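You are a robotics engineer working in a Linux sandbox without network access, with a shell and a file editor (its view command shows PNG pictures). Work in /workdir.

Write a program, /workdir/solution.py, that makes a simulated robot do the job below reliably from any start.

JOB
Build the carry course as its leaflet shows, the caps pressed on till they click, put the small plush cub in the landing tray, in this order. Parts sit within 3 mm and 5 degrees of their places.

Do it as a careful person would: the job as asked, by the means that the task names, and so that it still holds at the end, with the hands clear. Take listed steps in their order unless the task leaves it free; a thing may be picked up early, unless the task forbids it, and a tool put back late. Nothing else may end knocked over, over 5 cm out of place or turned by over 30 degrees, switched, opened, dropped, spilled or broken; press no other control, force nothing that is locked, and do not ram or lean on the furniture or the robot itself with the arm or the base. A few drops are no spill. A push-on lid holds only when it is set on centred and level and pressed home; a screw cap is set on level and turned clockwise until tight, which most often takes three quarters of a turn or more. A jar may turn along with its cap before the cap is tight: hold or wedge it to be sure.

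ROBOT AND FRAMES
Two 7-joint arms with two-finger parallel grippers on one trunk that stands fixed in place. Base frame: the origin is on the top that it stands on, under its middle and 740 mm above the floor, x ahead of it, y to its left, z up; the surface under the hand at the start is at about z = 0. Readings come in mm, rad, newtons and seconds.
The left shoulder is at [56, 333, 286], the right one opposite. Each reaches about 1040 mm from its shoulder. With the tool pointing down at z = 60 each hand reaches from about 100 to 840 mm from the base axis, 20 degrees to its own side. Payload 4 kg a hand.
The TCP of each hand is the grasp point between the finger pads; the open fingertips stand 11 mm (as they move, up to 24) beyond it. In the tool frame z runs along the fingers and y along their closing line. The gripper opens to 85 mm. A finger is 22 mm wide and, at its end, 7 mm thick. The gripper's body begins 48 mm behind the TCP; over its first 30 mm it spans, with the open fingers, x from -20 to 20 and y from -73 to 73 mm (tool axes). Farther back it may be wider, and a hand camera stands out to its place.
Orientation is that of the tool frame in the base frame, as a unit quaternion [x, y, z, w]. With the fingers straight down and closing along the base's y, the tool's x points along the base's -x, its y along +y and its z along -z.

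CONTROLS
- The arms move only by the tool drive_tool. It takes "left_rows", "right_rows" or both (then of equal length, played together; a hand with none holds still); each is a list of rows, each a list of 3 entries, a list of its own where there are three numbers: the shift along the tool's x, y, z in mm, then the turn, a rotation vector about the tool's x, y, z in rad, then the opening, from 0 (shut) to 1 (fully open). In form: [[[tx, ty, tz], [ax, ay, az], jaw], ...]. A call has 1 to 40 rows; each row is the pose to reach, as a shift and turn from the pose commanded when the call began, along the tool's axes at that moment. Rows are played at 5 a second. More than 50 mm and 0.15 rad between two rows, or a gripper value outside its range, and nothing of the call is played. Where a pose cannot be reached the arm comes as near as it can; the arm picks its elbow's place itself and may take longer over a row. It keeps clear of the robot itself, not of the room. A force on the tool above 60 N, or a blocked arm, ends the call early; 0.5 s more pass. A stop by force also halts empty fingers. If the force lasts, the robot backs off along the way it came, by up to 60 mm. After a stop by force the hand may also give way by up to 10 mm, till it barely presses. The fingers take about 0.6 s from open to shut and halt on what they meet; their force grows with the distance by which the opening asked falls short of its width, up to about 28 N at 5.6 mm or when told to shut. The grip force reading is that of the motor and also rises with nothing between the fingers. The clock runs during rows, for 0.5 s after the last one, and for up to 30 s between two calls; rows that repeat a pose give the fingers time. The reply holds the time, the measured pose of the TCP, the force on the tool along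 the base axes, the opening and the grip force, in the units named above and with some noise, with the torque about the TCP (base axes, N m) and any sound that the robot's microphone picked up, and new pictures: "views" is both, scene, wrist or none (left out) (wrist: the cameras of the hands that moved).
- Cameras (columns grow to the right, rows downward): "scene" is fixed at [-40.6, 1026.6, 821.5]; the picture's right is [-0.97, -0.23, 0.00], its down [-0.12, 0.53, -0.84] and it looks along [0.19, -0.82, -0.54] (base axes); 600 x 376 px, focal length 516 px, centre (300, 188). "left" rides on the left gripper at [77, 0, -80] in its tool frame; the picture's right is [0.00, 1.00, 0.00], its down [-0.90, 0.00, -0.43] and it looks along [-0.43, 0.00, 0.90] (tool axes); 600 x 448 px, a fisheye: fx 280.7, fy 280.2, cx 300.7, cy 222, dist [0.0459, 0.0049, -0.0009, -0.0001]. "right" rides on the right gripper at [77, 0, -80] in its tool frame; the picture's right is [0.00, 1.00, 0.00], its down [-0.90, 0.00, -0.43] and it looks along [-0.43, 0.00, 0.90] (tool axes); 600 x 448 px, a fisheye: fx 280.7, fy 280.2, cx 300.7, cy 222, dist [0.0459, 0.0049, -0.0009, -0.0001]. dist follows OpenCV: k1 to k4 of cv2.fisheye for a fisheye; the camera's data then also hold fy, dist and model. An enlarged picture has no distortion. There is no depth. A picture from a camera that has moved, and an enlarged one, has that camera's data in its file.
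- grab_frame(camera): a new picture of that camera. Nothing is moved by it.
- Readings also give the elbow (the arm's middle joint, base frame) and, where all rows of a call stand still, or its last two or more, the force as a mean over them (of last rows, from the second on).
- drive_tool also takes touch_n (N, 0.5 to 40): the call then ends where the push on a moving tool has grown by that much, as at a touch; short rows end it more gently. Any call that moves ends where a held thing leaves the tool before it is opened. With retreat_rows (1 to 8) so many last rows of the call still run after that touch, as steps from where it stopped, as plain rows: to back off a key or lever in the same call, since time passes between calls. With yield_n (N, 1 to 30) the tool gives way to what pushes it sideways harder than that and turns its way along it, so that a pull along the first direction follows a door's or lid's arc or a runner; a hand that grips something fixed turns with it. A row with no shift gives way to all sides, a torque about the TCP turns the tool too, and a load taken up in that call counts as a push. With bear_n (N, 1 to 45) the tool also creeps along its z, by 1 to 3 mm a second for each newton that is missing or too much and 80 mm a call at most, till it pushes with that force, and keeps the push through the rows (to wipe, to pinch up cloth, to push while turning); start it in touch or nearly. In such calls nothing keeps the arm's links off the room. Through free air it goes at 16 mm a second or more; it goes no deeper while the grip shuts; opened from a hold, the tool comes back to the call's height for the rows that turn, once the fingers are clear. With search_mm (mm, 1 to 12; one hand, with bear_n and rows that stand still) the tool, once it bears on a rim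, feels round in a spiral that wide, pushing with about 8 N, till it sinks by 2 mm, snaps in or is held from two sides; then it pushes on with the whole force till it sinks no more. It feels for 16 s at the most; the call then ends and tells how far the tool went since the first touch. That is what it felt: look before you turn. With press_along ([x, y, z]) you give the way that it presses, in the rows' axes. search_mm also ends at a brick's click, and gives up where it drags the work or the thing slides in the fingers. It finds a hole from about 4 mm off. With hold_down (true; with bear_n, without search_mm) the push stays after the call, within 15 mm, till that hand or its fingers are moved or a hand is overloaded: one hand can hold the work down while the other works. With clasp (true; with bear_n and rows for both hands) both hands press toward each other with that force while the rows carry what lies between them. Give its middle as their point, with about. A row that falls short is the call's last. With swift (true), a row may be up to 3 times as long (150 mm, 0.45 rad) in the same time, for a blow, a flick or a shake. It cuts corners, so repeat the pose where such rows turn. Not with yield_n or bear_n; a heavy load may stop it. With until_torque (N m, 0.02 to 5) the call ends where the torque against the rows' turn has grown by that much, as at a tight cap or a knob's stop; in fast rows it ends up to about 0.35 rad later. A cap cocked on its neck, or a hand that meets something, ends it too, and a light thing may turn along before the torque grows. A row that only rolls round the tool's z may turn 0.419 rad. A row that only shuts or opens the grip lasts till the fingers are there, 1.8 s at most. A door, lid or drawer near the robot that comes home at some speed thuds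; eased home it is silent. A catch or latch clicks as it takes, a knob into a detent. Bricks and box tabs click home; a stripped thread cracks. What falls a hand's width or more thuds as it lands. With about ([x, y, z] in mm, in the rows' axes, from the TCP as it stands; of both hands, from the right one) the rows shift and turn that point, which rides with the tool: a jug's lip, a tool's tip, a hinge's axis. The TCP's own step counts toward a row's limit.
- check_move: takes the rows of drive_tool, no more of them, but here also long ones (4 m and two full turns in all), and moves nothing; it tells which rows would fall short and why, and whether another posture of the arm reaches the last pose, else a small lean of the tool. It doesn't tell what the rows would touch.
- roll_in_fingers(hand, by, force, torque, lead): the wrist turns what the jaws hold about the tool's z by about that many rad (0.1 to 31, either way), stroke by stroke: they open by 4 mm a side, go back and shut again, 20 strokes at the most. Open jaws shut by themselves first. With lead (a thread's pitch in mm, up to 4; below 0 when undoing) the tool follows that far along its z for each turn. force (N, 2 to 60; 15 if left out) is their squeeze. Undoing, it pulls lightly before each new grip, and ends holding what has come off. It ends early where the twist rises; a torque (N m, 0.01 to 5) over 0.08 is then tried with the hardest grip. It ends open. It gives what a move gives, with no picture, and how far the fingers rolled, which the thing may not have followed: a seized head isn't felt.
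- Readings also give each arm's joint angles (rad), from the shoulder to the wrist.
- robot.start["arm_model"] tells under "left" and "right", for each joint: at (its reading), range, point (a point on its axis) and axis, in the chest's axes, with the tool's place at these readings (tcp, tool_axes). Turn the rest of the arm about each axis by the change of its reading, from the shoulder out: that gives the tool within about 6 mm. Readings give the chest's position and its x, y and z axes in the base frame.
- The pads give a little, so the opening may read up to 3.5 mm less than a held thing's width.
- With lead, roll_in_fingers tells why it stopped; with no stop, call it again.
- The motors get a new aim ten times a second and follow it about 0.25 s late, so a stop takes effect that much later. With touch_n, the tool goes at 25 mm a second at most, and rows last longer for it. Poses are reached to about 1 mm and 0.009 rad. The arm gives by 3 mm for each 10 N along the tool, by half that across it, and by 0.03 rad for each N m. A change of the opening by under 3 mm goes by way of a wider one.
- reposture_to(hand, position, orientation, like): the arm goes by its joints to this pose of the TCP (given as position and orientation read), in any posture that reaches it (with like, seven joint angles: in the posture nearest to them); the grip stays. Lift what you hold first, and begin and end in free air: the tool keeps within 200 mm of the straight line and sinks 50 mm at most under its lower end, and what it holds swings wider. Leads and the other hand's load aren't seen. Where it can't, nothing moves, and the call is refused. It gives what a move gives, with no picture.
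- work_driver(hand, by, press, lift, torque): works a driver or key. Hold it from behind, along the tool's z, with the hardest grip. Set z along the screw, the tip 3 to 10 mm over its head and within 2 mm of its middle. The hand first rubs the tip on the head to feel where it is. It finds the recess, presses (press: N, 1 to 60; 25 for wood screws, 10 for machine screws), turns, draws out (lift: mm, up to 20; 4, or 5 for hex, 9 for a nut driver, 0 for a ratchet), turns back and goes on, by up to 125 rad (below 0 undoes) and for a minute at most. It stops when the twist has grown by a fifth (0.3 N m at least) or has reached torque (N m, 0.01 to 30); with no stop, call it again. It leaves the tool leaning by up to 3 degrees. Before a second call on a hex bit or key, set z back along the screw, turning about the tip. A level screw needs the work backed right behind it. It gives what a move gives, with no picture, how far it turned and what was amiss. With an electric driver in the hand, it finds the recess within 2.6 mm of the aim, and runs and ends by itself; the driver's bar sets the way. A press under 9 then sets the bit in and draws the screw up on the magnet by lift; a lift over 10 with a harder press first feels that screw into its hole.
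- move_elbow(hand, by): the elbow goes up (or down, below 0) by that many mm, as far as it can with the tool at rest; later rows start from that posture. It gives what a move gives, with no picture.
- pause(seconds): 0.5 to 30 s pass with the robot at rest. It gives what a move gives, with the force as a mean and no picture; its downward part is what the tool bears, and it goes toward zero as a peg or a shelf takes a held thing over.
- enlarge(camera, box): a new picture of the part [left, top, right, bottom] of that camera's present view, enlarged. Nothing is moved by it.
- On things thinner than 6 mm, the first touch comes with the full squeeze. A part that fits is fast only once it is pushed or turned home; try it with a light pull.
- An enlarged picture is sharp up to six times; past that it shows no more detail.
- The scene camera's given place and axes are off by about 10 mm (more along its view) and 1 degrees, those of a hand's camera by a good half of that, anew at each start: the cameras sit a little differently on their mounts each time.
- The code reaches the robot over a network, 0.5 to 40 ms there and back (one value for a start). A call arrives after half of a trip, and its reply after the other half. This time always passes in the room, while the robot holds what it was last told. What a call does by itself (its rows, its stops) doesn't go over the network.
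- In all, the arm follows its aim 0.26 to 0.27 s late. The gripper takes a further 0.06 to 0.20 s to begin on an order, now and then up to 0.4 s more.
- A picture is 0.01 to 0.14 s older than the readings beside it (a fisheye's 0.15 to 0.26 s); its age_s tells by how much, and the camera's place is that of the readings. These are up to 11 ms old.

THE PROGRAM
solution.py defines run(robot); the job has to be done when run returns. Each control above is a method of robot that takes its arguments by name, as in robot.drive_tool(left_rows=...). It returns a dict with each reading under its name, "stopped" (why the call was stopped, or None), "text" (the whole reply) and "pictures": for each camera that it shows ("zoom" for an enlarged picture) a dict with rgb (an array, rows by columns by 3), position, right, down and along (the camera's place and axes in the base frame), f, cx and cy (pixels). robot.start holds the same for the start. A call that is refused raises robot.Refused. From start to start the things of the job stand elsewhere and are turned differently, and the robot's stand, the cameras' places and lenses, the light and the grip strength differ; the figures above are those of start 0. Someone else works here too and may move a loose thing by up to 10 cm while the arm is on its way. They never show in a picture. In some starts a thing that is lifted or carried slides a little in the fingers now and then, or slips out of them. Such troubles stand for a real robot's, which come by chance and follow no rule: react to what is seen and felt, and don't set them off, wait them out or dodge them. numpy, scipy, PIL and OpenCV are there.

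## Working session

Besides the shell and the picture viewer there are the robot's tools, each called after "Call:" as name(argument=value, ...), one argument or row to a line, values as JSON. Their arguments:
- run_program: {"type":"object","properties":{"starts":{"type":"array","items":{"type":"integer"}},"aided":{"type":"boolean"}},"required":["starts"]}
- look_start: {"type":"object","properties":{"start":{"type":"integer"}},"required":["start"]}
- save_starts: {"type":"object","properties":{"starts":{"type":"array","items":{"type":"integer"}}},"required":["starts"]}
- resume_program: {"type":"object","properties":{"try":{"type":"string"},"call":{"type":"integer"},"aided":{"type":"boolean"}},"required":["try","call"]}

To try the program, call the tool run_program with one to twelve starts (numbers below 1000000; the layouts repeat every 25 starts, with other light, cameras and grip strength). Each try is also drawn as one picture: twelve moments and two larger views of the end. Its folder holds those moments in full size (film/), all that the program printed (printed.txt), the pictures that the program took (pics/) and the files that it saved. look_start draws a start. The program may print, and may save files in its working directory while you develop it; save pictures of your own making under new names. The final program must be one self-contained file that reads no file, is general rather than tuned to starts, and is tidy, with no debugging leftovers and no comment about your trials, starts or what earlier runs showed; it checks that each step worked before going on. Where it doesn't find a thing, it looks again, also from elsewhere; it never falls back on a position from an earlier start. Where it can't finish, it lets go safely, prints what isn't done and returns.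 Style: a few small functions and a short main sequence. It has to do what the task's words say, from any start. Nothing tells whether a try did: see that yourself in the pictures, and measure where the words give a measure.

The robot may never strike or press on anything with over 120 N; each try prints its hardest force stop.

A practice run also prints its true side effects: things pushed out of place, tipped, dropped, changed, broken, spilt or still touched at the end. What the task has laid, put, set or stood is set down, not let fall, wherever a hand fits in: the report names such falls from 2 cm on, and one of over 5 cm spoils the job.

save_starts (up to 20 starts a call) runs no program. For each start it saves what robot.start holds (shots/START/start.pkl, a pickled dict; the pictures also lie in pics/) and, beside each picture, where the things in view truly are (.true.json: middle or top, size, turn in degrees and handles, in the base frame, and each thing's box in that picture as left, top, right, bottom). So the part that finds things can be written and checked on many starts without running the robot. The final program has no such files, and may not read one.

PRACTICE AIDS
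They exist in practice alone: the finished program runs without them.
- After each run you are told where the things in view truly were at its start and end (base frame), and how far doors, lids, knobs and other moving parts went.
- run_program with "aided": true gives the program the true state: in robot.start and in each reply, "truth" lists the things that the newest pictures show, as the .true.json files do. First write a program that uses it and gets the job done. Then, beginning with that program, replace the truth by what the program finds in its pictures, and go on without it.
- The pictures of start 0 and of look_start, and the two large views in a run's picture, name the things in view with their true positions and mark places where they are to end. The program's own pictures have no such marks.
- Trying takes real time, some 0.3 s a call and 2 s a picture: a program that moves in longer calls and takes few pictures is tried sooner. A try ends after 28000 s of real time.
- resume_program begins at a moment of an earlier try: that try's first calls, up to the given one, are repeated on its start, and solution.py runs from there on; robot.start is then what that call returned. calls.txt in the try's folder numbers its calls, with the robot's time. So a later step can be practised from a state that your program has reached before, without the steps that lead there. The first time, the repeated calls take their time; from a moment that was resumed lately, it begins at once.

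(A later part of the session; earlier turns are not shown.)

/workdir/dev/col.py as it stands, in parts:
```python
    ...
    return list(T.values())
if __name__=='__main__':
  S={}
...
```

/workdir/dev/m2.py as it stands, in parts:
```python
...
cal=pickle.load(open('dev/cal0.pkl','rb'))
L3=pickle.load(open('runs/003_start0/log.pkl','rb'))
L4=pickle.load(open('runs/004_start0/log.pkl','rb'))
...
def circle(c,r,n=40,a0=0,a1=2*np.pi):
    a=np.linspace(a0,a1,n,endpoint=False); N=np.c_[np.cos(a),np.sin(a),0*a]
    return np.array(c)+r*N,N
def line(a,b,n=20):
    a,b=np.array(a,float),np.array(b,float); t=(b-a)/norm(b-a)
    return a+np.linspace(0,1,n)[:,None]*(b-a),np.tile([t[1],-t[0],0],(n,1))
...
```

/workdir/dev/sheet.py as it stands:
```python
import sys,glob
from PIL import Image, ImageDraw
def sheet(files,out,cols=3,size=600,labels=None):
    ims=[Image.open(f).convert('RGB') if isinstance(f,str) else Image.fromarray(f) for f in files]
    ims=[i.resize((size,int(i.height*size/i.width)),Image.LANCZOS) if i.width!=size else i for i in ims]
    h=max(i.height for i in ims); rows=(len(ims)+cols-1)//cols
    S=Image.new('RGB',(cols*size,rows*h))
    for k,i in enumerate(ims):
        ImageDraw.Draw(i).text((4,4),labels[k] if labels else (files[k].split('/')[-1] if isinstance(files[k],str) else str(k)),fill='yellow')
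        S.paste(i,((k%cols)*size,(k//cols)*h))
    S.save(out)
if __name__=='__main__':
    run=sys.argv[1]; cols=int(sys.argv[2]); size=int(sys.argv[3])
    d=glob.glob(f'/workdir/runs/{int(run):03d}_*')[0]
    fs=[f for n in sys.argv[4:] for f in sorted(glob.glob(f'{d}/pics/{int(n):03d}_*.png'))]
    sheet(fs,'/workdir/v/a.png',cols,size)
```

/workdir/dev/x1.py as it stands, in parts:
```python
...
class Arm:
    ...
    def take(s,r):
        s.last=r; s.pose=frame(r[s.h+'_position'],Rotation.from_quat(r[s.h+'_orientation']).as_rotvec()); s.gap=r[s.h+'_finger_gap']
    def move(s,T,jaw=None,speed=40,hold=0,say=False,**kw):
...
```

View /workdir/v/a.png

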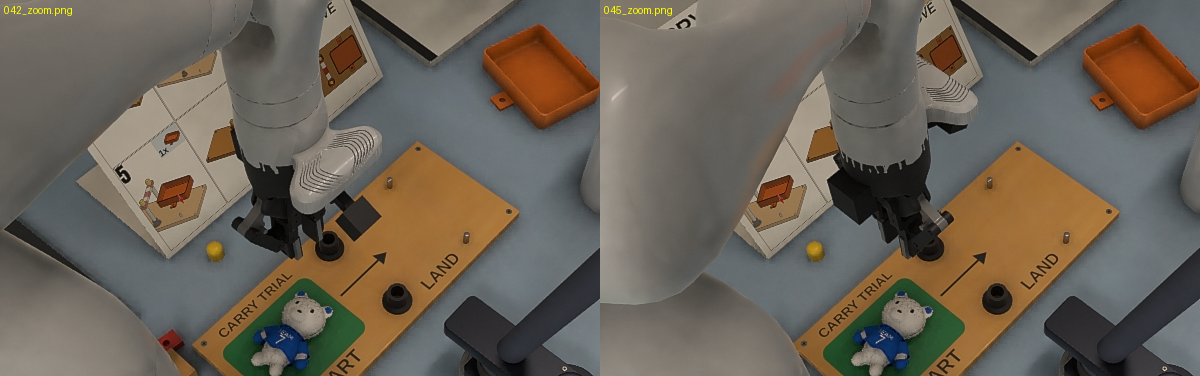

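```bash
cd /workdir; cat > dev/p1_geometry.py <<'E'
"""Build the carry course (posts, crossbar, caps, tray) and put the plush cub in the tray.

Both hand cameras are first calibrated on the board. Each part is then found in a picture,
gripped where the hand has most room, measured again in the fingers, lowered by touch and
checked in its seat. Lengths are in mm and angles in rad. Poses are 4 x 4 matrices; a part's
own frame lies in the middle of its underside, z up, x along its length.
"""
from dataclasses import dataclass
from itertools import product

import cv2
import numpy as np
from numpy.linalg import inv, norm
from scipy.spatial.transform import Rotation


class Trouble(Exception):
    """A step did not work out."""


# ---------------------------------------------------------------------------- geometry

def frame(place=(0, 0, 0), turn=(0, 0, 0)):
    pose = np.eye(4)
    pose[:3, :3] = Rotation.from_rotvec(turn).as_matrix()
    pose[:3, 3] = place
    return pose


def level(x=0, y=0, z=0, yaw=0):
    return frame((x, y, z), (0, 0, yaw))


def downward(x, y, z, yaw, tilt=0):
    """A tool pose with the fingers down, tilted about their closing line."""
    return level(x, y, z, yaw) @ frame(turn=(0, np.pi - tilt, 0))


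def raised(pose, height):
    return level(z=height) @ pose


def backed(pose, distance):
    return pose @ level(z=-distance)


def apply(pose, points):
    return np.asarray(points, float) @ pose[:3, :3].T + pose[:3, 3]


def offset(start, end):
    """The shift and the turn from one pose to another, in the first one's axes."""
    step = inv(start) @ end
    return step[:3, 3], Rotation.from_matrix(step[:3, :3]).as_rotvec()


def apart(one, other):
    return norm(one[:3, 3] - other[:3, 3])


def heading(pose):
    return np.arctan2(-pose[0, 1], pose[1, 1])


def wrapped(angle):
    return (angle + np.pi) % (2 * np.pi) - np.pi


def between(start, end, shift=40, turn=0.12):
    """Poses on the straight way to end, at most that far from each other."""
    way, swing = offset(start, end)
    count = int(max(norm(way) / shift, norm(swing) / turn)) + 1
    return [start @ frame(way * i / count, swing * i / count) for i in range(1, count + 1)]


def rings(profile, x=0, y=0):
    """Points on a turned body, given as (radius, height) pairs."""
    around = np.linspace(0, 2 * np.pi, 48, endpoint=False)
    return np.array([(x + r * np.cos(a), y + r * np.sin(a), z) for r, z in profile for a in around])


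def block(xs, ys, zs, rounding=0):
    """Points on a block; its upright edges may be rounded off by that much more."""
    if not rounding:
        return np.array(list(product(xs, ys, zs)), float)
    return np.vstack([rings([(rounding, z) for z in zs], x, y) for x, y in product(xs, ys)])


def solid(centre, half, radius=0, turn=(0, 0, 0)):
    """Something to keep clear of: a box that is swollen by radius."""
    return frame(centre, turn), np.array(half, float), radius


def room(balls, solids):
    """How far each ball (x, y, z, radius) stays from the nearest solid."""
    least = np.full(balls.shape[:-1], np.inf)
    for pose, half, radius in solids:
        beyond = abs(apply(inv(pose), balls[..., :3])) - half
        distance = norm(np.maximum(beyond, 0), axis=-1) + np.minimum(beyond.max(-1), 0)
        least = np.minimum(least, distance - radius)
    return least - balls[..., 3]


def moved(poses, balls):
    """The balls as they lie at each of the poses."""
    poses = np.array(poses)
    centres = balls[:, :3] @ poses[:, :3, :3].transpose(0, 2, 1) + poses[:, None, :3, 3]
    return np.dstack([centres, np.broadcast_to(balls[:, 3], centres.shape[:2])])


E
cat > dev/p2_things.py <<'E'
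# ---------------------------------------------------------------------------- the things

@dataclass(eq=False)
class Kind:
    """What is known of one kind of thing."""
    name: str
    solids: list            # its bulk
    shapes: list = ()       # convex point clouds with their colours, for fitting its edges
    patches: list = ()      # (colour, x, y, half length, half width, weight), seen from above
    patch_height: float = 0
    yaws: tuple = (0,)      # the turns in which the patches are tried
    holds: list = ()        # (x, y, yaw) of the fingers on it
    tip_heights: tuple = ()
    openings: tuple = ()
    width: float = 0        # between the shut fingers
    depth: float = 0        # how far it slides into its seat
    alike: tuple = (0, np.pi)   # turns that leave it looking the same


@dataclass(eq=False)
class Thing:
    kind: Kind
    pose: np.ndarray

    def solids(self):
        return [(self.pose @ pose, half, radius) for pose, half, radius in self.kind.solids]


def turns(step, start=0, end=360):
    return tuple(np.radians(np.arange(start, end, step)))


BOARD = Kind(
    "board",
    solids=[solid((0, 0, 8), (90, 210, 8))]
    + [solid((x, 0, 14), (0, 0, 14), 14) for x in (-58, 58)]
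    + [solid((x, -125, 16), (0, 0, 15), 4) for x in (-66, 66)],
    shapes=[(block((-90, 90), (-210, 210), (0, 15.7)), "wood"),
            (block((-42.2, 42.2), (63.2, 183), (16,), 14), "green"),
            (np.array([(-10.2, -28.5, 16), (10.2, -28.5, 16), (0, -45, 16)]), "dark")]
    + [(rings([(19.1, 16), (19.1, 17), (12.5, 40)], x), "dark") for x in (-58, 58)],
    patches=[("green", 0, 123, 54, 72, 0.6), ("wood", 0, -85, 88, 123, 0.6),
             ("wood", -73, 123, 15, 85, 0.1), ("wood", 73, 123, 15, 85, 0.1),
             ("wood", -100, 0, 8, 210, -0.2), ("wood", 100, 0, 8, 210, -0.2)],
    patch_height=16, yaws=turns(5))

HOLDER = Kind(
    "post holder",
    solids=[solid((0, 0, 10), (60, 21, 10))],
    shapes=[(block((-60.2, 60.2), (-21, 21), (0, 20)), "wood")],
    patches=[("wood", 0, 0, 58, 19, 1), ("wood", 0, -33, 58, 7, -0.5), ("wood", 0, 33, 58, 7, -0.5),
             ("wood", -70, 0, 6, 19, -0.2), ("wood", 70, 0, 6, 19, -0.2)],
    patch_height=16, yaws=turns(6, 0, 180))

LEAFLET = Kind(
    "leaflet",
    solids=[solid((48, 0, 133), (0, 210, 141), 5, (0, 0.35, 0)),
            solid((145, 0, 133), (0, 210, 141), 5, (0, -0.35, 0))],
    patches=[("white", 9, 0, 8, 205, 1), ("table", -12, 0, 9, 205, 0.3), ("white", -12, 0, 9, 205, -1),
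             ("white", 9, -228, 8, 12, -0.2), ("white", 9, 228, 8, 12, -0.2)],
    yaws=turns(2, -44, 46))

POST = Kind(
    "post",
    solids=[solid((0, 0, 65), (0, 0, 58), 8)],
    shapes=[(rings([(7.2, 0), (8, 0.8), (8, 104.6)]), None), (rings([(7.9, 104.8)]), None),
            (rings([(3.9, 106), (3.9, 129), (3, 130)]), None)],
    holds=[(0, 0, yaw) for yaw in turns(30)], tip_heights=(71,), openings=(38,),
    width=16, depth=24, alike=turns(30))

BAR = Kind(
    "crossbar",
    solids=[solid((0, 0, 6), (75, 11, 6))],
    shapes=[(block((-75, 75), (-11, 11), (0, 12)), "striped")]
    + [(block((15 * s, 45 * s), (-11, 11), (12,)), "white") for s in (-1, 1)]
    + [(rings([(4.3, 12)], x), None) for x in (-58, 58)],
    patches=[("red", x, 0, 13, 9, 0.25) for x in (-60, 0, 60)]
    + [("white", x, 0, 13, 9, 0.2) for x in (-30, 30)]
    + [("red", x, 0, 10, 9, -0.3) for x in (-30, 30)],
    patch_height=10, yaws=turns(5, 0, 180),
    holds=[(x, 0, yaw) for x in (0, -15, 15, -30, 30) for yaw in (0, np.pi)],
    tip_heights=(2,), openings=(38, 27), width=22, depth=25)

CAP = Kind(
    "cap",
    solids=[solid((0, 0, 11), (0, 0, 3), 11)],
    shapes=[(rings([(10.5, 0)] + [(4.5 + 6 * np.cos(a), 16 + 6 * np.sin(a)) for a in turns(15, 0, 91)]),
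             "yellow")],
    patches=[("yellow", 0, 0, 8, 8, 1.2), ("yellow", 0, 0, 24, 24, -1)], patch_height=13,
    holds=[(0, 0, yaw) for yaw in turns(15)], tip_heights=(4, 8), openings=(37, 27),
    width=21, depth=13, alike=turns(30))

TRAY = Kind(
    "tray",
    solids=[solid((0, 0, 2), (75, 54, 2)), solid((0, 0, 2), (13, 79, 2))]
    + [solid((x, 0, 17), (1.5, 54, 17)) for x in (-73.5, 73.5)]
    + [solid((0, y, 17), (75, 1.5, 17)) for y in (-52.5, 52.5)],
    shapes=[(block((-65, 65), (-44, 44), (0, 33.6), 10), "orange")]
    + [(block((-12.8, 12.8), (50 * s, 78.5 * s), (0, 4)), "orange") for s in (-1, 1)]
    + [(rings([(4.5, 4)], 0, y), None) for y in (-66, 66)],
    patches=[("orange", 0, 0, 72, 51, 1.6), ("orange", 0, 0, 92, 70, -1)],
    patch_height=22, yaws=turns(5, 0, 180),
    holds=[(x, y, yaw) for x in (-73.5, 73.5) for y in (0, -20, 20) for yaw in (-np.pi / 2, np.pi / 2)],
    tip_heights=(9,), openings=(26,), width=3, depth=18)

CUB = Kind(
    "cub",
    solids=[solid((-5, 0, 22), (25, 5, 0), 27), solid((17, 0, 15), (5, 30, 0), 14)],
    patches=[("white", -27, 0, 18, 18, 0.5), ("blue", 15, 0, 11, 30, 0.7), ("white", 42, 0, 8, 17, 0.2),
             ("blue", -25, 0, 18, 30, -0.3)],
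    patch_height=28, yaws=turns(6),
    holds=[(-8, 0, yaw) for yaw in (0, np.pi)], tip_heights=(5,), openings=(85,), width=8, depth=30)

# Places in the board's frame and in the holder's.
POST_SEATS = [level(x, 0, 16) for x in (58, -58)]
BAR_SEAT = level(0, 0, 121)
CAP_SEATS = [level(x, 0, 133) for x in (58, -58)]
TRAY_SEAT = level(0, -125, 16, np.pi / 2)
CUB_SEAT = raised(TRAY_SEAT, 4)
HOLDER_HOLES = [level(x, 0, 4) for x in (-32, 32)]

# The robot's own columns, and its camera mast with foot and bracket.
ROBOT_SOLIDS = [solid((60, y, z), (0, 0, half), radius) for y in (-330, 330)
                for z, half, radius in ((80, 120, 48), (270, 20, 68))] + [
    solid((0, 0, 20), (0, 0, 20), 48), solid((-10, 0, 100), (75, 25, 18)),
    solid((-50, 0, 500), (0, 0, 420), 25, (0, -0.2, 0))]


def hand_balls(opening):
    """The hand and the wrist as balls in the tool frame, the bulky ones with a margin."""
    balls = [(0, 0, -95, 46), (0, 0, -130, 50), (0, 0, -170, 55), (0, 0, -215, 55), (0, 0, -260, 55),
             (0, 0, -310, 68), (85, 0, -93, 32), (55, 0, -105, 24), (-45, 0, -110, 36),
             (60, -25, -160, 34), (60, 25, -160, 34)]
    for side in (-1, 1):
        pad = side * opening / 2
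        for x, (z, thick) in product((-11, -5.5, 0, 5.5, 11),
                                     ((24, 7), (18, 7), (12, 7), (6, 10), (0, 13), (-7, 17), (-14, 22))):
            balls += [(x, pad, z, 0), (x, pad + side * thick, z, 0)]
        balls += [(0, pad + side * 14, -30, 20), (0, side * (40 + 0.15 * opening), -60, 25)]
    return np.array(balls, float)


def part_balls(kind):
    """A part as balls in its own frame."""
    balls = []
    for pose, half, radius in kind.solids:
        spread = [np.linspace(-h, h, int(h / 8) + 1 + (h > 0)) for h in half]
        balls += [(*point, radius) for point in apply(pose, block(*spread))]
    return np.array(balls)


E
cat > dev/p3_vision.py <<'E'
# ---------------------------------------------------------------------------- seeing

CELL = 3
PLAN = np.dstack(np.meshgrid(np.arange(-201, 700, CELL), np.arange(-651, 652, CELL), indexing="ij"))
TABLE_COLOUR = np.array([135, 150, 160], np.float32)
HUES = {    # middle and half range of the hue in degrees, least and most saturation
    "red": (2, 12, 0.35, 2), "orange": (22, 6.5, 0.45, 2), "wood": (34, 5.5, 0.35, 2),
    "yellow": (51, 11, 0.5, 2), "green": (125, 30, 0.3, 2), "blue": (217, 15, 0.55, 2),
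    "table": (205, 35, 0.07, 0.35)}
FLAT = (30, 30, 0, 0, 0, 0.3)       # how far a first guess may be off, for a thing that lies flat
LENS = (6, 6, 6, 0.012, 0.012, 0.012, 0.003)


def likeness(rgb, colour):
    """How much each colour looks like the named one, from 0 to 1."""
    def above(value, limit, soft):
        return np.clip(0.5 + (value - limit) / soft, 0, 1)

    if colour == "striped":
        return np.maximum(likeness(rgb, "red"), likeness(rgb, "white"))
    hue, saturation, value = cv2.split(cv2.cvtColor(np.nan_to_num(rgb), cv2.COLOR_RGB2HSV))
    if colour == "dark":
        return above(95, value, 40) * above(0.5, saturation, 0.2) * np.isfinite(rgb[..., 0])
    if colour == "white":
        warmth = (rgb[..., 0] - rgb[..., 2]) / (value + 1)
        return above(0.28, saturation, 0.1) * above(np.nan_to_num(warmth), -0.04, 0.06) * above(value, 110, 30)
    middle, spread, least, most = HUES[colour]
    return (above(spread, abs((hue - middle + 180) % 360 - 180), 4) * above(value, 35, 20)
            * above(saturation, least, least / 2) * above(most, saturation, 0.1))


class Camera:
    """What is learnt of a hand camera: its colour cast, and how it truly sits and magnifies."""

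    def __init__(self):
        self.gain = np.ones(3, np.float32)
        self.error = np.zeros(7)


class View:
    """One picture of a hand camera."""

    def __init__(self, picture, camera, given=None):
        self.data, self.camera, self.given = picture, camera, given
        if given is None:
            axes = np.array([picture[axis] for axis in ("right", "down", "along")]).T
            self.given = frame(picture["position"], Rotation.from_matrix(axes).as_rotvec())
        self.rgb = cv2.GaussianBlur(picture["rgb"].astype(np.float32), (0, 0), 0.8)

    def eye(self):
        return self.given @ frame(self.camera.error[:3], self.camera.error[3:6])

    def project(self, points):
        data, seen = self.data, apply(inv(self.eye()), points)
        if "dist" in data:
            aside = np.hypot(seen[..., 0], seen[..., 1]) + 1e-9
            angle = np.arctan2(aside, seen[..., 2])
            scale = angle * np.polyval([*data["dist"][::-1], 1], np.minimum(angle, 1.3) ** 2) / aside
        else:
            scale = 1 / np.maximum(seen[..., 2], 1e-3)
        focal = np.array([data["f"], data.get("fy", data["f"])]) * (1 + self.camera.error[6])
        return seen[..., :2] * scale[..., None] * focal + (data["cx"], data["cy"])

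    def colours(self, pixels):
        """The colours at a table of pixel places; nan outside the picture."""
        found = cv2.remap(self.rgb, pixels.astype(np.float32), None, cv2.INTER_LINEAR,
                          borderValue=(np.nan,) * 3)
        if "dist" in self.data:
            found[norm(pixels - (self.data["cx"], self.data["cy"]), axis=-1) > 310] = np.nan
        return found * self.camera.gain

    def plan(self, height):
        """The picture as a map of the level plane at that height."""
        return self.colours(self.project(np.dstack([PLAN, np.full(PLAN.shape[:2], height)])))

    def balance(self):
        """Take the camera's colour cast from the table top."""
        rgb = self.plan(0)[(abs(PLAN - (250, 0)) < (200, 430)).all(-1)]
        grey = rgb[(rgb.max(1) > 50) & (rgb.min(1) > 0.6 * rgb.max(1))]
        self.camera.gain = self.camera.gain * TABLE_COLOUR / np.median(grey, axis=0)


def stencil(patches, yaw):
    """Weights that add up a turned pattern of patches, one table for each colour."""
    size = int(max(np.hypot(abs(x) + a, abs(y) + b) for _, x, y, a, b, _ in patches) / CELL) + 1
    cells = np.dstack(np.mgrid[-size:size + 1, -size:size + 1]) * CELL @ level(yaw=yaw)[:2, :2]
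    tables = {}
    for colour, x, y, length, width, weight in patches:
        cover = np.clip(((length, width) - abs(cells - (x, y))) / CELL + 0.5, 0, 1).prod(-1)
        tables[colour] = tables.get(colour, 0) + weight * cover / cover.sum()
    return tables


def matches(view, kind, floor=0, near=None, least=0.5):
    """Poses at which the kind's colour pattern shows in the view, the best first."""
    plan = view.plan(floor + kind.patch_height)
    maps = {colour: likeness(plan, colour) for colour in {patch[0] for patch in kind.patches}}
    scores = np.array([sum(cv2.filter2D(maps[colour], -1, table, borderType=cv2.BORDER_CONSTANT)
                           for colour, table in stencil(kind.patches, yaw).items()) for yaw in kind.yaws])
    best = scores.max(0)
    if near is not None:
        best[norm(PLAN - near[:2, 3], axis=-1) > 30] = 0
    for _ in range(6):
        cell = np.unravel_index(best.argmax(), best.shape)
        if best[cell] < least:
            return
        yield level(*PLAN[cell], floor, kind.yaws[scores[:, cell[0], cell[1]].argmax()])
        best[norm(PLAN - PLAN[cell], axis=-1) < 20] = 0


def outline(cloud, eye):
    """Points on a convex cloud's outline as seen from eye, and the outline's direction at each."""
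    towards = Rotation.align_vectors([(0, 0, 1)], [cloud.mean(0) - eye])[0]
    rays = towards.apply(cloud - eye)
    flat = 1000 * rays[:, :2] / np.maximum(rays[:, 2:], 1)
    corners = cloud[cv2.convexHull(flat.astype(np.float32), returnPoints=False).ravel()]
    sides = np.roll(corners, -1, axis=0) - corners
    lengths = norm(sides, axis=1)
    ends = np.cumsum(lengths)
    along = np.linspace(0, ends[-1], int(np.clip(ends[-1] / 1.5, 24, 160)) + 2)[1:-1]
    side = np.searchsorted(ends, along)
    ways = sides[side] / lengths[side, None]
    return corners[side] + ways * (along - ends[side] + lengths[side])[:, None], ways


def edges(view, cloud, colour, pose, reach):
    """Look up to reach mm across a shape's outline for its edge.

    Gives rows of: the point on the shape (3), the edge's pixel (2), the outward direction (2)
    and whether an edge was found. Points outside the picture are left out.
    """
    eye = apply(inv(pose), view.eye()[:3, 3])
    points, ways = outline(cloud, eye)
    pixels = view.project(apply(pose, points))
    along = view.project(apply(pose, points + 0.1 * ways)) - pixels
    outward = along[:, ::-1] * (1, -1) / (norm(along, axis=1, keepdims=True) + 1e-9)
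    span = int(np.clip(reach * view.data["f"] / norm(cloud.mean(0) - eye), 2, 60))
    steps = np.arange(-span - 3, span + 4)
    rgb = view.colours(pixels[:, None] + steps[:, None] * outward[:, None])
    change = np.nan_to_num(norm(rgb[:, 2:] - rgb[:, :-2], axis=2))
    before, middle, after = change[:, 1:-3], change[:, 2:-2], change[:, 3:-1]
    strength = middle * (middle >= before) * (middle >= after)
    if colour:
        inside = likeness(rgb, colour)
        strength *= inside[:, :-6] - inside[:, 6:] > 0.4
    rows = np.arange(len(points))
    best = (np.sqrt(strength) / (1 + (steps[3:-3] / span) ** 2)).argmax(1)
    a, b, c = before[rows, best], middle[rows, best], after[rows, best]
    across = best - span + np.clip((c - a) / (2 * (2 * b - a - c) + 1e-6), -0.5, 0.5)
    found = np.c_[points, pixels + across[:, None] * outward, outward, strength[rows, best] > 5]
    return found[np.isfinite(rgb[:, span + 3, 0])]


def fit(views, shapes, guess, slack, pivot=None, reaches=(8, 4, 2, 1, 1)):
    """Move a guessed pose till the shapes lie on the edges in the views.

    slack tells how far the guess may be off along and about the pivot's axes; seven more values
    let the camera's error be learnt too. Gives the pose and the share of outline that was found.
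    """
    camera, pivot = views[0].camera, guess if pivot is None else pivot
    scales, first_error = np.r_[slack, np.zeros(13 - len(slack))], camera.error
    basis = np.diag(scales)[scales > 0]

    def state(x):
        change = x @ basis
        camera.error = first_error + change[6:]
        return pivot @ frame(change[:3], change[3:6]) @ inv(pivot) @ guess

    def misfit(x):
        pose = state(x)
        return np.concatenate([((view.project(apply(pose, e[:, :3])) - e[:, 3:5]) * e[:, 5:7]).sum(1)
                               for view, e in zip(views, seen)])

    x = np.zeros(len(basis))
    for reach in reaches:
        seen = [np.vstack([edges(view, *shape, state(x), reach) for shape in shapes]) for view in views]
        found = np.concatenate([e[:, 7] for e in seen])
        zoom = np.concatenate([np.full(len(e), view.data["f"] / apart(view.eye(), guess))
                               for view, e in zip(views, seen)])
        spread = np.maximum(0.35 * reach * zoom, 0.6)
        for _ in range(3):
            miss = misfit(x)
            slopes = np.array([misfit(x + 1e-3 * unit) - miss for unit in np.eye(len(x))]) / 1e-3
            weights = found / (spread ** 2 + miss ** 2) / 4
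            x -= np.linalg.solve(slopes * weights @ slopes.T + np.eye(len(x)), slopes * weights @ miss + x)
    share = (found * (abs(misfit(x)) < np.maximum(0.5 * zoom, 1))).sum() / max(len(found), 30)
    return state(x), share


E
cat > dev/t1.py <<'E'
import sys,pickle,time,json
exec(''.join(open(f'dev/{n}.py').read() for n in ('p1_geometry','p2_things','p3_vision')))
np.set_printoptions(suppress=True,linewidth=200,precision=2)
from sheet import sheet
def show(T): return f'({T[0,3]:.1f},{T[1,3]:.1f},{T[2,3]:.1f} y{np.degrees(heading(T)):.1f} t{np.degrees(np.arccos(min(1,T[2,2]))):.1f})'
def draw(view,shapes,pose,reach=1):
    im=view.data['rgb'].copy()
    for s in shapes:
        e=edges(view,*s,pose,reach); uv=view.project(apply(pose,e[:,:3]))
        for u,r in zip(uv,e):
            ok=r[7] and norm(u-r[3:5])<max(1,0.5*view.data['f']/apart(view.eye(),pose))
            cv2.circle(im,tuple(np.round(u).astype(int)),1,(0,255,0) if ok else (255,0,255),-1)
    return im
E
cat > dev/t2.py <<'E'
exec(open('dev/t1.py').read())
L4=pickle.load(open('runs/004_start0/log.pkl','rb')); L5=pickle.load(open('runs/005_start0/log.pkl','rb'))
C={}
for h in ('left','right'):
    c=C[h]=Camera(); E=[e for e in L4 if e['hand']==h]
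    v=View(E[1]['pic'],c); v.balance()
    for k in (BOARD,HOLDER,LEAFLET,CAP,BAR,TRAY,CUB):
        t=time.time(); out=[]
        for p in matches(v,k,16 if k is CUB else 0):
            out.append(show(p)+(lambda r:f'->{show(r[0])}{r[1]:.2f}')(fit([v],k.shapes,p,FLAT)) if k.shapes else show(p))
            if k in (BOARD,LEAFLET,CUB): break
        print(h,k.name,out,round(time.time()-t,1))
    for idx in ([2,4,6],[0,2,4,6,8,10,12],[3,5,7],[1,3,5,7,9,11,13]):
        c.error=np.zeros(7); t=time.time()
        p,s=fit([View(E[i]['pic'],c) for i in idx],BOARD.shapes,level(322,2),FLAT+LENS)
        print(show(p),round(s,2),c.error*[1,1,1,1e3,1e3,1e3,1e3],round(time.time()-t,1))
    c.error=np.zeros(7); fit([View(E[i]['pic'],c) for i in [0,2,4,6,8,10,12]],BOARD.shapes,level(322,2),FLAT+LENS)
pickle.dump({h:(c.gain,c.error) for h,c in C.items()},open('dev/cal1.pkl','wb'))
ims=[]
H=(6,0.3,6,0.01,0.12,0.01)
for i,k,g,sl in [(0,POST,level(401,257,4),FLAT),(1,POST,level(401,257,4),FLAT),(2,POST,level(378,0,48),H),(6,POST,level(263,1,16),FLAT),(7,BAR,level(85,140,0,np.radians(-30)),FLAT),(8,BAR,level(320,0,155),H),(11,BAR,level(320,0,121),FLAT),(12,CAP,level(299,321),FLAT),(13,CAP,level(262,0,155),H),(14,CAP,level(262,0,133),H),(19,TRAY,level(320,-125,42,np.pi/2),H),(20,TRAY,level(320,-125,42,np.pi/2),H)]:
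    e=L5[i]; v=View(e['pic'],C[e['hand']])
    p,s=fit([v],k.shapes,g,sl,e['pose'] if sl is H else None,reaches=(8,4,2,1,1) if k is not POST else (3,2,1,1))
    print(i,e['tag'],show(p),round(s,2),e['pose'][:3,3]); ims.append(draw(v,k.shapes,p))
sheet(ims,'v/a.png',4,480)
E
cd /workdir; PYTHONPATH=dev python3 dev/t2.py
```

```text
Traceback (most recent call last):
  File "/workdir/dev/t2.py", line 1, in <module>
    exec(open('dev/t1.py').read())
    ~~~~^^^^^^^^^^^^^^^^^^^^^^^^^^
  File "<string>", line 2, in <module>
  File "<string>", line 11, in <module>
ModuleNotFoundError: No module named 'cv2'
```

View /workdir/v/a.png

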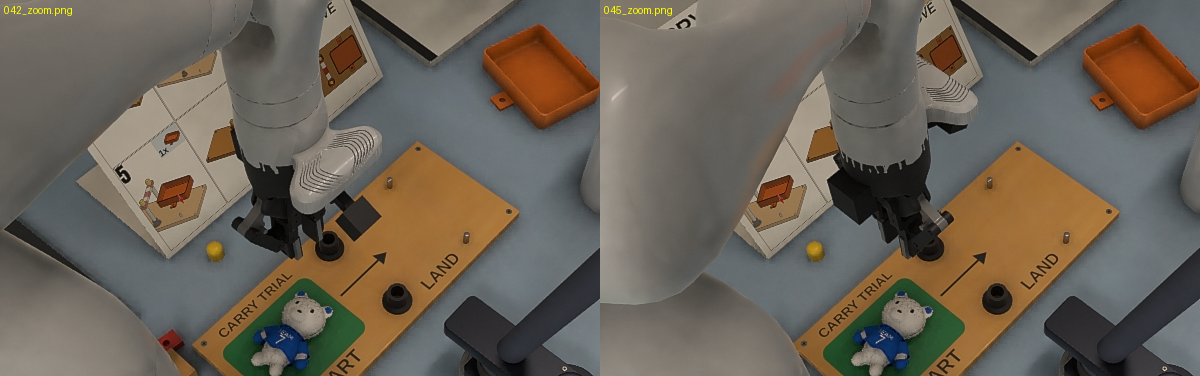

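```bash
cd /workdir; python3 dev/t2.py
```

```text
left board ['(324.0,-3.0,0.0 y-0.0 t0.0)->(325.2,-3.1,0.0 y0.0 t0.0)0.65'] 2.6
left post holder ['(402.0,282.0,0.0 y90.0 t0.0)->(402.9,284.6,0.0 y90.0 t0.0)0.64', '(591.0,-123.0,0.0 y156.0 t0.0)->(583.8,-122.8,0.0 y154.4 t0.0)0.32', '(252.0,141.0,0.0 y84.0 t0.0)->(252.9,141.6,0.0 y85.2 t0.0)0.22', '(402.0,303.0,0.0 y90.0 t0.0)->(402.7,300.6,0.0 y89.8 t0.0)0.31', '(399.0,141.0,0.0 y96.0 t0.0)->(398.5,143.7,0.0 y100.3 t0.0)0.15', '(252.0,72.0,0.0 y102.0 t0.0)->(252.4,74.0,0.0 y95.9 t0.0)0.20'] 1.0
left leaflet ['(510.0,-42.0,0.0 y-0.0 t0.0)'] 1.7
left cap ['(453.0,66.0,0.0 y-0.0 t0.0)->(452.3,65.1,0.0 y-5.4 t0.0)1.00', '(300.0,315.0,0.0 y-0.0 t0.0)->(301.7,317.0,0.0 y-1.3 t0.0)1.00'] 0.1
left crossbar [] 0.7
left tray ['(312.0,-390.0,0.0 y95.0 t0.0)->(307.8,-392.3,0.0 y92.3 t0.0)0.15', '(288.0,-375.0,0.0 y5.0 t0.0)->(285.5,-376.7,0.0 y5.1 t0.0)0.18', '(294.0,-408.0,0.0 y5.0 t0.0)->(287.8,-406.0,0.0 y4.7 t0.0)0.31', '(279.0,-393.0,0.0 y120.0 t0.0)->(282.5,-389.8,0.0 y124.9 t0.0)0.11', '(270.0,-366.0,0.0 y45.0 t0.0)->(271.8,-368.3,0.0 y45.7 t0.0)0.07', '(261.0,-384.0,0.0 y85.0 t0.0)->(262.8,-376.6,0.0 y84.9 t0.0)0.08'] 0.9
left cub ['(324.0,120.0,16.0 y102.0 t0.0)'] 1.0
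(319.9,0.2,0.0 y-0.0 t0.0) 0.93 [ 2.68 -2.81 -5.07  3.22 -0.15  0.66 -2.29] 0.2
(319.9,0.2,0.0 y-0.0 t0.0) 0.88 [ 2.47 -2.48 -4.77  4.51  0.49  0.35 -3.5 ] 0.4
(319.9,0.1,0.0 y0.2 t0.0) 0.93 [ 2.42 -2.79 -5.68  2.32  2.09 -2.94 -0.09] 0.2
(319.9,0.3,0.0 y-0.0 t0.0) 0.87 [ 2.6  -2.53 -4.58  3.3   1.31  0.57 -3.48] 0.6
right board ['(318.0,3.0,0.0 y-0.0 t0.0)->(317.5,1.6,0.0 y0.3 t0.0)0.97'] 2.0
right post holder ['(396.0,291.0,0.0 y90.0 t0.0)->(398.2,293.7,0.0 y90.6 t0.0)0.77', '(588.0,-120.0,0.0 y156.0 t0.0)->(580.3,-119.7,0.0 y154.3 t0.0)0.33', '(243.0,150.0,0.0 y84.0 t0.0)->(242.3,148.9,0.0 y83.3 t0.0)0.23', '(393.0,147.0,0.0 y96.0 t0.0)->(391.5,149.9,0.0 y100.5 t0.0)0.15', '(396.0,312.0,0.0 y90.0 t0.0)->(398.1,296.7,0.0 y90.6 t0.0)0.76', '(243.0,78.0,0.0 y102.0 t0.0)->(243.4,78.6,0.0 y96.4 t0.0)0.17'] 0.5
right leaflet ['(507.0,-24.0,0.0 y-0.0 t0.0)'] 1.2
right cap ['(447.0,72.0,0.0 y-0.0 t0.0)->(446.0,70.7,0.0 y7.0 t0.0)1.00', '(291.0,324.0,0.0 y-0.0 t0.0)->(292.8,325.3,0.0 y9.2 t0.0)1.00'] 0.1
right crossbar [] 0.7
right tray ['(306.0,-390.0,0.0 y95.0 t0.0)->(301.4,-389.9,0.0 y95.2 t0.0)0.13', '(282.0,-372.0,0.0 y5.0 t0.0)->(279.4,-376.7,0.0 y5.3 t0.0)0.21', '(273.0,-390.0,0.0 y120.0 t0.0)->(276.8,-388.3,0.0 y123.0 t0.0)0.14', '(288.0,-411.0,0.0 y5.0 t0.0)->(282.6,-413.2,0.0 y5.1 t0.0)0.26', '(264.0,-363.0,0.0 y45.0 t0.0)->(268.2,-369.8,0.0 y41.2 t0.0)0.06', '(309.0,-411.0,0.0 y40.0 t0.0)->(309.0,-407.7,0.0 y37.5 t0.0)0.11'] 0.8
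right cub ['(318.0,126.0,16.0 y102.0 t0.0)'] 1.0
(320.7,0.1,0.0 y-0.1 t0.0) 0.92 [-1.09  2.69  2.01  0.15 -4.32  4.15 -2.17] 0.2
(320.7,0.1,0.0 y0.0 t0.0) 0.88 [-1.46  2.71  1.99  0.37 -2.89  3.41 -2.13] 0.4
(320.7,0.0,0.0 y0.2 t0.0) 0.93 [-1.42  2.85  1.94 -0.43 -1.68  0.06 -1.88] 0.2
(320.7,0.1,0.0 y0.0 t0.0) 0.87 [-1.32  2.58  2.64 -1.3  -2.22  3.19 -3.65] 0.5
0 post over (400.5,258.3,4.0 y-6.0 t0.0) 0.8 [399.6 256.9 154.9]
1 post at (400.6,258.3,4.0 y1.3 t0.0) 0.83 [400.6 258.2 100.4]
2 post held (377.8,0.9,46.2 y0.1 t2.2) 0.84 [377.4   0.5 143.4]
6 posts (262.0,0.7,16.0 y1.3 t0.0) 0.92 [341.6   0.6 199.3]
7 bar over (83.5,141.8,0.0 y-30.8 t0.0) 0.81 [ 82.  141.   84.5]
8 bar held (321.6,0.6,157.6 y-0.1 t2.6) 0.58 [320.6   0.2 179.3]
11 bar on (320.4,-0.1,121.0 y0.1 t0.0) 0.76 [319.6  -0.2 243.3]
12 cap over (296.5,323.9,0.0 y-3.4 t0.0) 0.85 [296.8 323.6  79.2]
13 cap held (265.3,0.2,150.0 y-0.0 t0.3) 0.21 [261.9   0.1 183.4]
14 cap on (267.0,0.6,128.1 y0.0 t1.3) 0.46 [262.9  -0.3 159.8]
19 tray held (322.8,-124.5,41.7 y89.8 t1.5) 0.41 [ 320.4 -198.2   77.2]
20 tray held (322.9,-124.8,41.5 y89.7 t1.6) 0.47 [ 320.4 -198.2   77.2]
```

View /workdir/v/a.png

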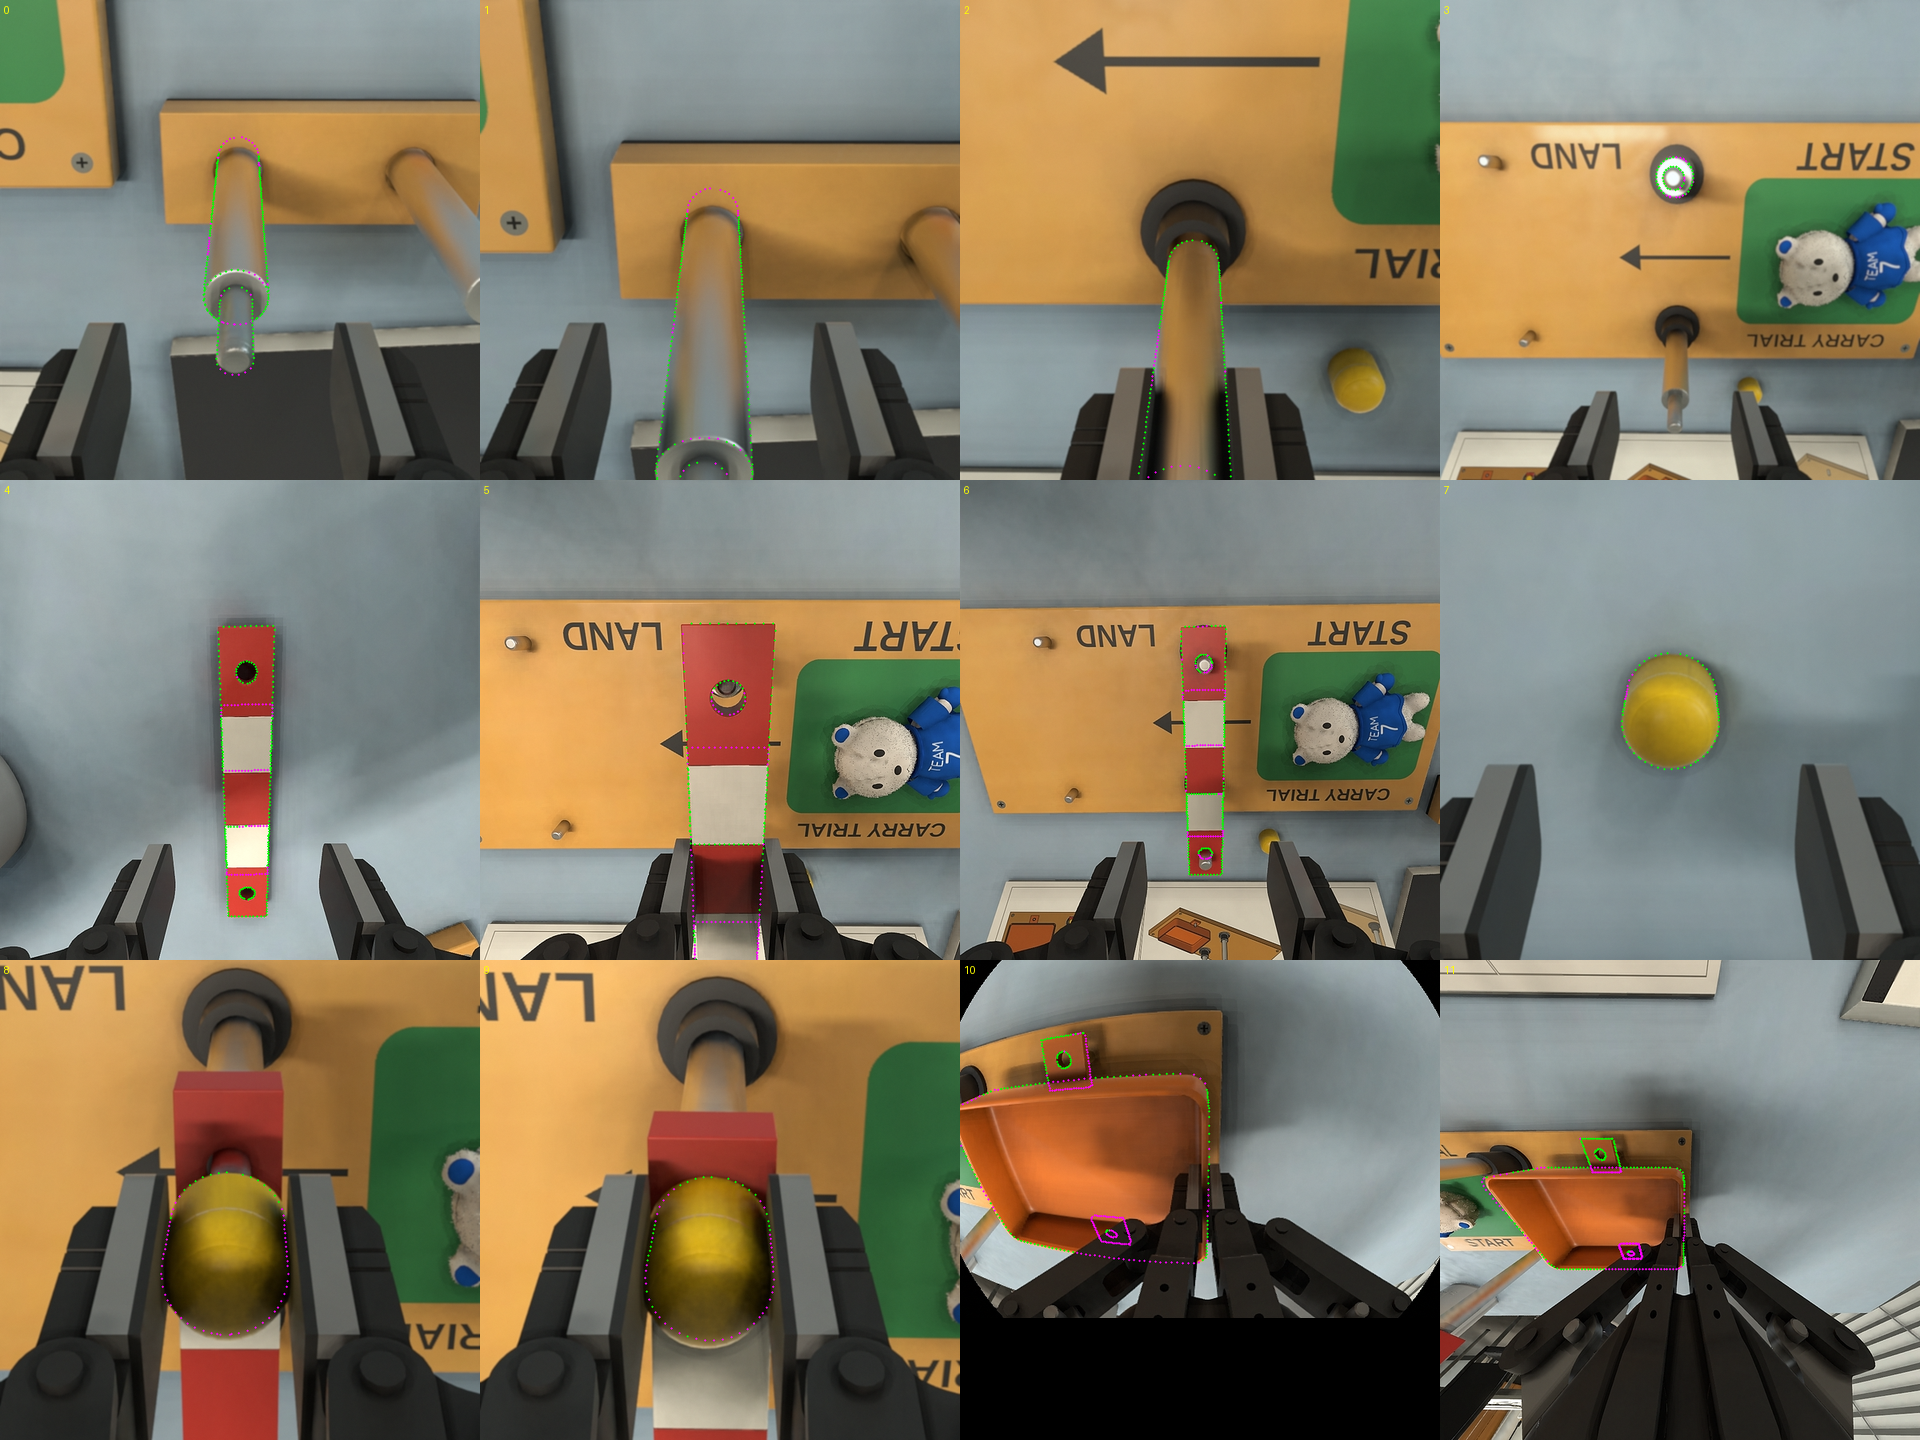

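```bash
cd /workdir; cat > dev/t3.py <<'E'
exec(open('dev/t1.py').read())
from scipy.optimize import least_squares
L3=pickle.load(open('runs/003_start0/log.pkl','rb')); L5=pickle.load(open('runs/005_start0/log.pkl','rb'))
C={}
for h,(g,e) in pickle.load(open('dev/cal1.pkl','rb')).items(): C[h]=Camera(); C[h].gain=g; C[h].error=e
def V(L,i): return View(L[i]['pic'],C[L[i]['hand']])
def dims(make,p0,items,reaches=(3,1.5,1,.7),names=''):
    # items: view, pose guess, slack(6)
    p0=np.array(p0,float); n=len(p0); x=np.r_[p0,np.zeros(6*len(items))]
    def pose(x,i): d=x[n+6*i:n+6*i+6]*items[i][2]; return items[i][1]@frame(d[:3],d[3:])
    for r in reaches:
        E=[[ (lambda e:e[e[:,7]>0,3:5])(edges(it[0],*s,pose(x,i),r)) for s in make(x[:n])] for i,it in enumerate(items)]
        def res(x):
            out=[]
            for i,it in enumerate(items):
                T=pose(x,i); v=it[0]; sc=v.data['f']/apart(v.eye(),T)
                for (cloud,_),e in zip(make(x[:n]),E[i]):
                    uv=v.project(apply(T,cloud)); h=uv[cv2.convexHull(uv.astype(np.float32),returnPoints=False).ravel()]
                    t=np.roll(h,-1,0)-h; nn=t[:,::-1]*(1,-1)/(norm(t,axis=1,keepdims=True)+1e-9)
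                    out.append(((e[:,None]-h)*nn).sum(2).max(1)/sc)
            return np.concatenate(out+[x[n:]*0.3,(x[:n]-p0)*0.05])
        x=least_squares(res,x,loss='cauchy',f_scale=r/4,diff_step=None,max_nfev=15).x
    print(names,x[:n],[show(pose(x,i)) for i in range(len(items))],np.median(abs(res(x))).round(3))
    return [draw(it[0],make(x[:n]),pose(x,i)) for i,it in enumerate(items)]
F=np.array([3,3,0,0,0,.05]); A=np.array([3,3,3,.05,.05,.05])
if __name__=='__main__':
  ims=[]
  bar=lambda p:[(block((-p[0],p[0]),(-p[1],p[1]),(0,12)),'striped')]+[(block((p[2]*s,p[3]*s),(-p[1],p[1]),(12,)),'white') for s in (-1,1)]+[(rings([(p[4],12)],x),None) for x in (-p[5],p[5])]
  ims+=dims(bar,[75,11,14,41,4.3,58],[(V(L5,7),level(83.5,141.8,0,np.radians(-30.8)),F),(V(L5,11),level(320.4,0,121),F),(V(L5,8),level(321.6,0,155),A)],names='bar')[2:]
  cap=lambda p:[(rings([(p[0],0)]+[(p[0]-p[1]+p[1]*np.cos(a),p[3]-p[2]+p[2]*np.sin(a)) for a in turns(10,0,91)]),'yellow')]
  L4=pickle.load(open('runs/004_start0/log.pkl','rb'))
  ims+=dims(cap,[10.5,6,6,22],[(V(L5,12),level(296.5,323.9),F),(V(L5,15),level(449,68),F),(V(L5,2),level(449,68),F),(V(L4,4),level(449,68),F),(V(L4,18),level(449,68),F),(V(L5,13),level(262,0,154.3),np.array([3,3,.2,0,0,0]))],names='cap')[::5]
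  tray=lambda p:[(np.vstack([block((-p[0]+p[2],p[0]-p[2]),(-p[1]+p[2],p[1]-p[2]),(p[3],),p[2]),block((-p[0]+p[2],p[0]-p[2]),(-p[1]+p[2],p[1]-p[2]),(0,),p[2]-p[8])]),'orange')]+[(block((-p[4],p[4]),(50*s,p[5]*s),(0,4)),'orange') for s in (-1,1)]+[(rings([(p[6],4)],0,y),None) for y in (-p[7],p[7])]
  ims+=dims(tray,[75,54,10,33.6,12.8,78.5,4.5,66,0],[(V(L3,i),level(283.5,-396,0,np.radians(4.6)),F) for i in (1,2,3)]+[(V(L5,20),level(322.8,-124.7,41.5,np.pi/2),A)],names='tray')[1::2]
  post=lambda p:[(rings([(p[0]-.8,0),(p[0],.8),(p[0],p[1]-.3)]),None),(rings([(p[2],p[1])]),None),(rings([(p[3],106),(p[3],p[4]-1),(p[3]-.9,p[4])]),None)]
  ims+=dims(post,[8,104.8,7.9,3.9,130],[(V(L5,i),level(400.5,y,4),F) for i,y in ((0,258.3),(1,258.3),(3,322),(4,322))]+[(V(L3,i),level(400.5,y,4),F) for i in (4,5) for y in (258,322)],reaches=(1.5,1,.7),names='post')[:1]
  sheet(ims,'v/a.png',3,600)
E
python3 dev/t3.py
```

```text
bar [75.23 11.01 14.13 40.09  4.56 58.23] ['(83.7,141.7,0.0 y-30.8 t0.0)', '(320.8,-0.1,121.0 y0.1 t0.0)', '(321.2,0.9,154.9 y0.4 t0.7)'] 0.03
cap [10.45  9.7  10.23 24.05] ['(296.8,324.0,0.0 y-0.1 t0.0)', '(449.5,69.1,0.0 y0.3 t0.0)', '(449.6,69.3,0.0 y-0.5 t0.0)', '(449.4,68.9,0.0 y1.3 t0.0)', '(450.2,68.9,0.0 y-1.7 t0.0)', '(263.5,1.7,154.3 y-0.0 t0.0)'] 0.097
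tray [75.8  54.35 10.32 32.28 13.03 79.02  4.7  66.56  0.43] ['(285.2,-396.9,0.0 y5.6 t0.0)', '(283.9,-395.2,0.0 y5.6 t0.0)', '(283.6,-395.7,0.0 y4.6 t0.0)', '(322.5,-123.8,41.7 y89.6 t0.6)'] 0.145
post [  7.93 106.04   7.97   3.96 129.98] ['(399.8,258.3,4.0 y0.9 t0.0)', '(399.5,258.3,4.0 y-0.1 t0.0)', '(400.0,322.5,4.0 y0.4 t0.0)', '(399.4,322.4,4.0 y0.1 t0.0)', '(400.3,258.4,4.0 y-3.7 t0.0)', '(400.2,322.6,4.0 y-0.2 t0.0)', '(400.4,257.8,4.0 y3.7 t0.0)', '(400.1,321.6,4.0 y1.8 t0.0)'] 0.095
```

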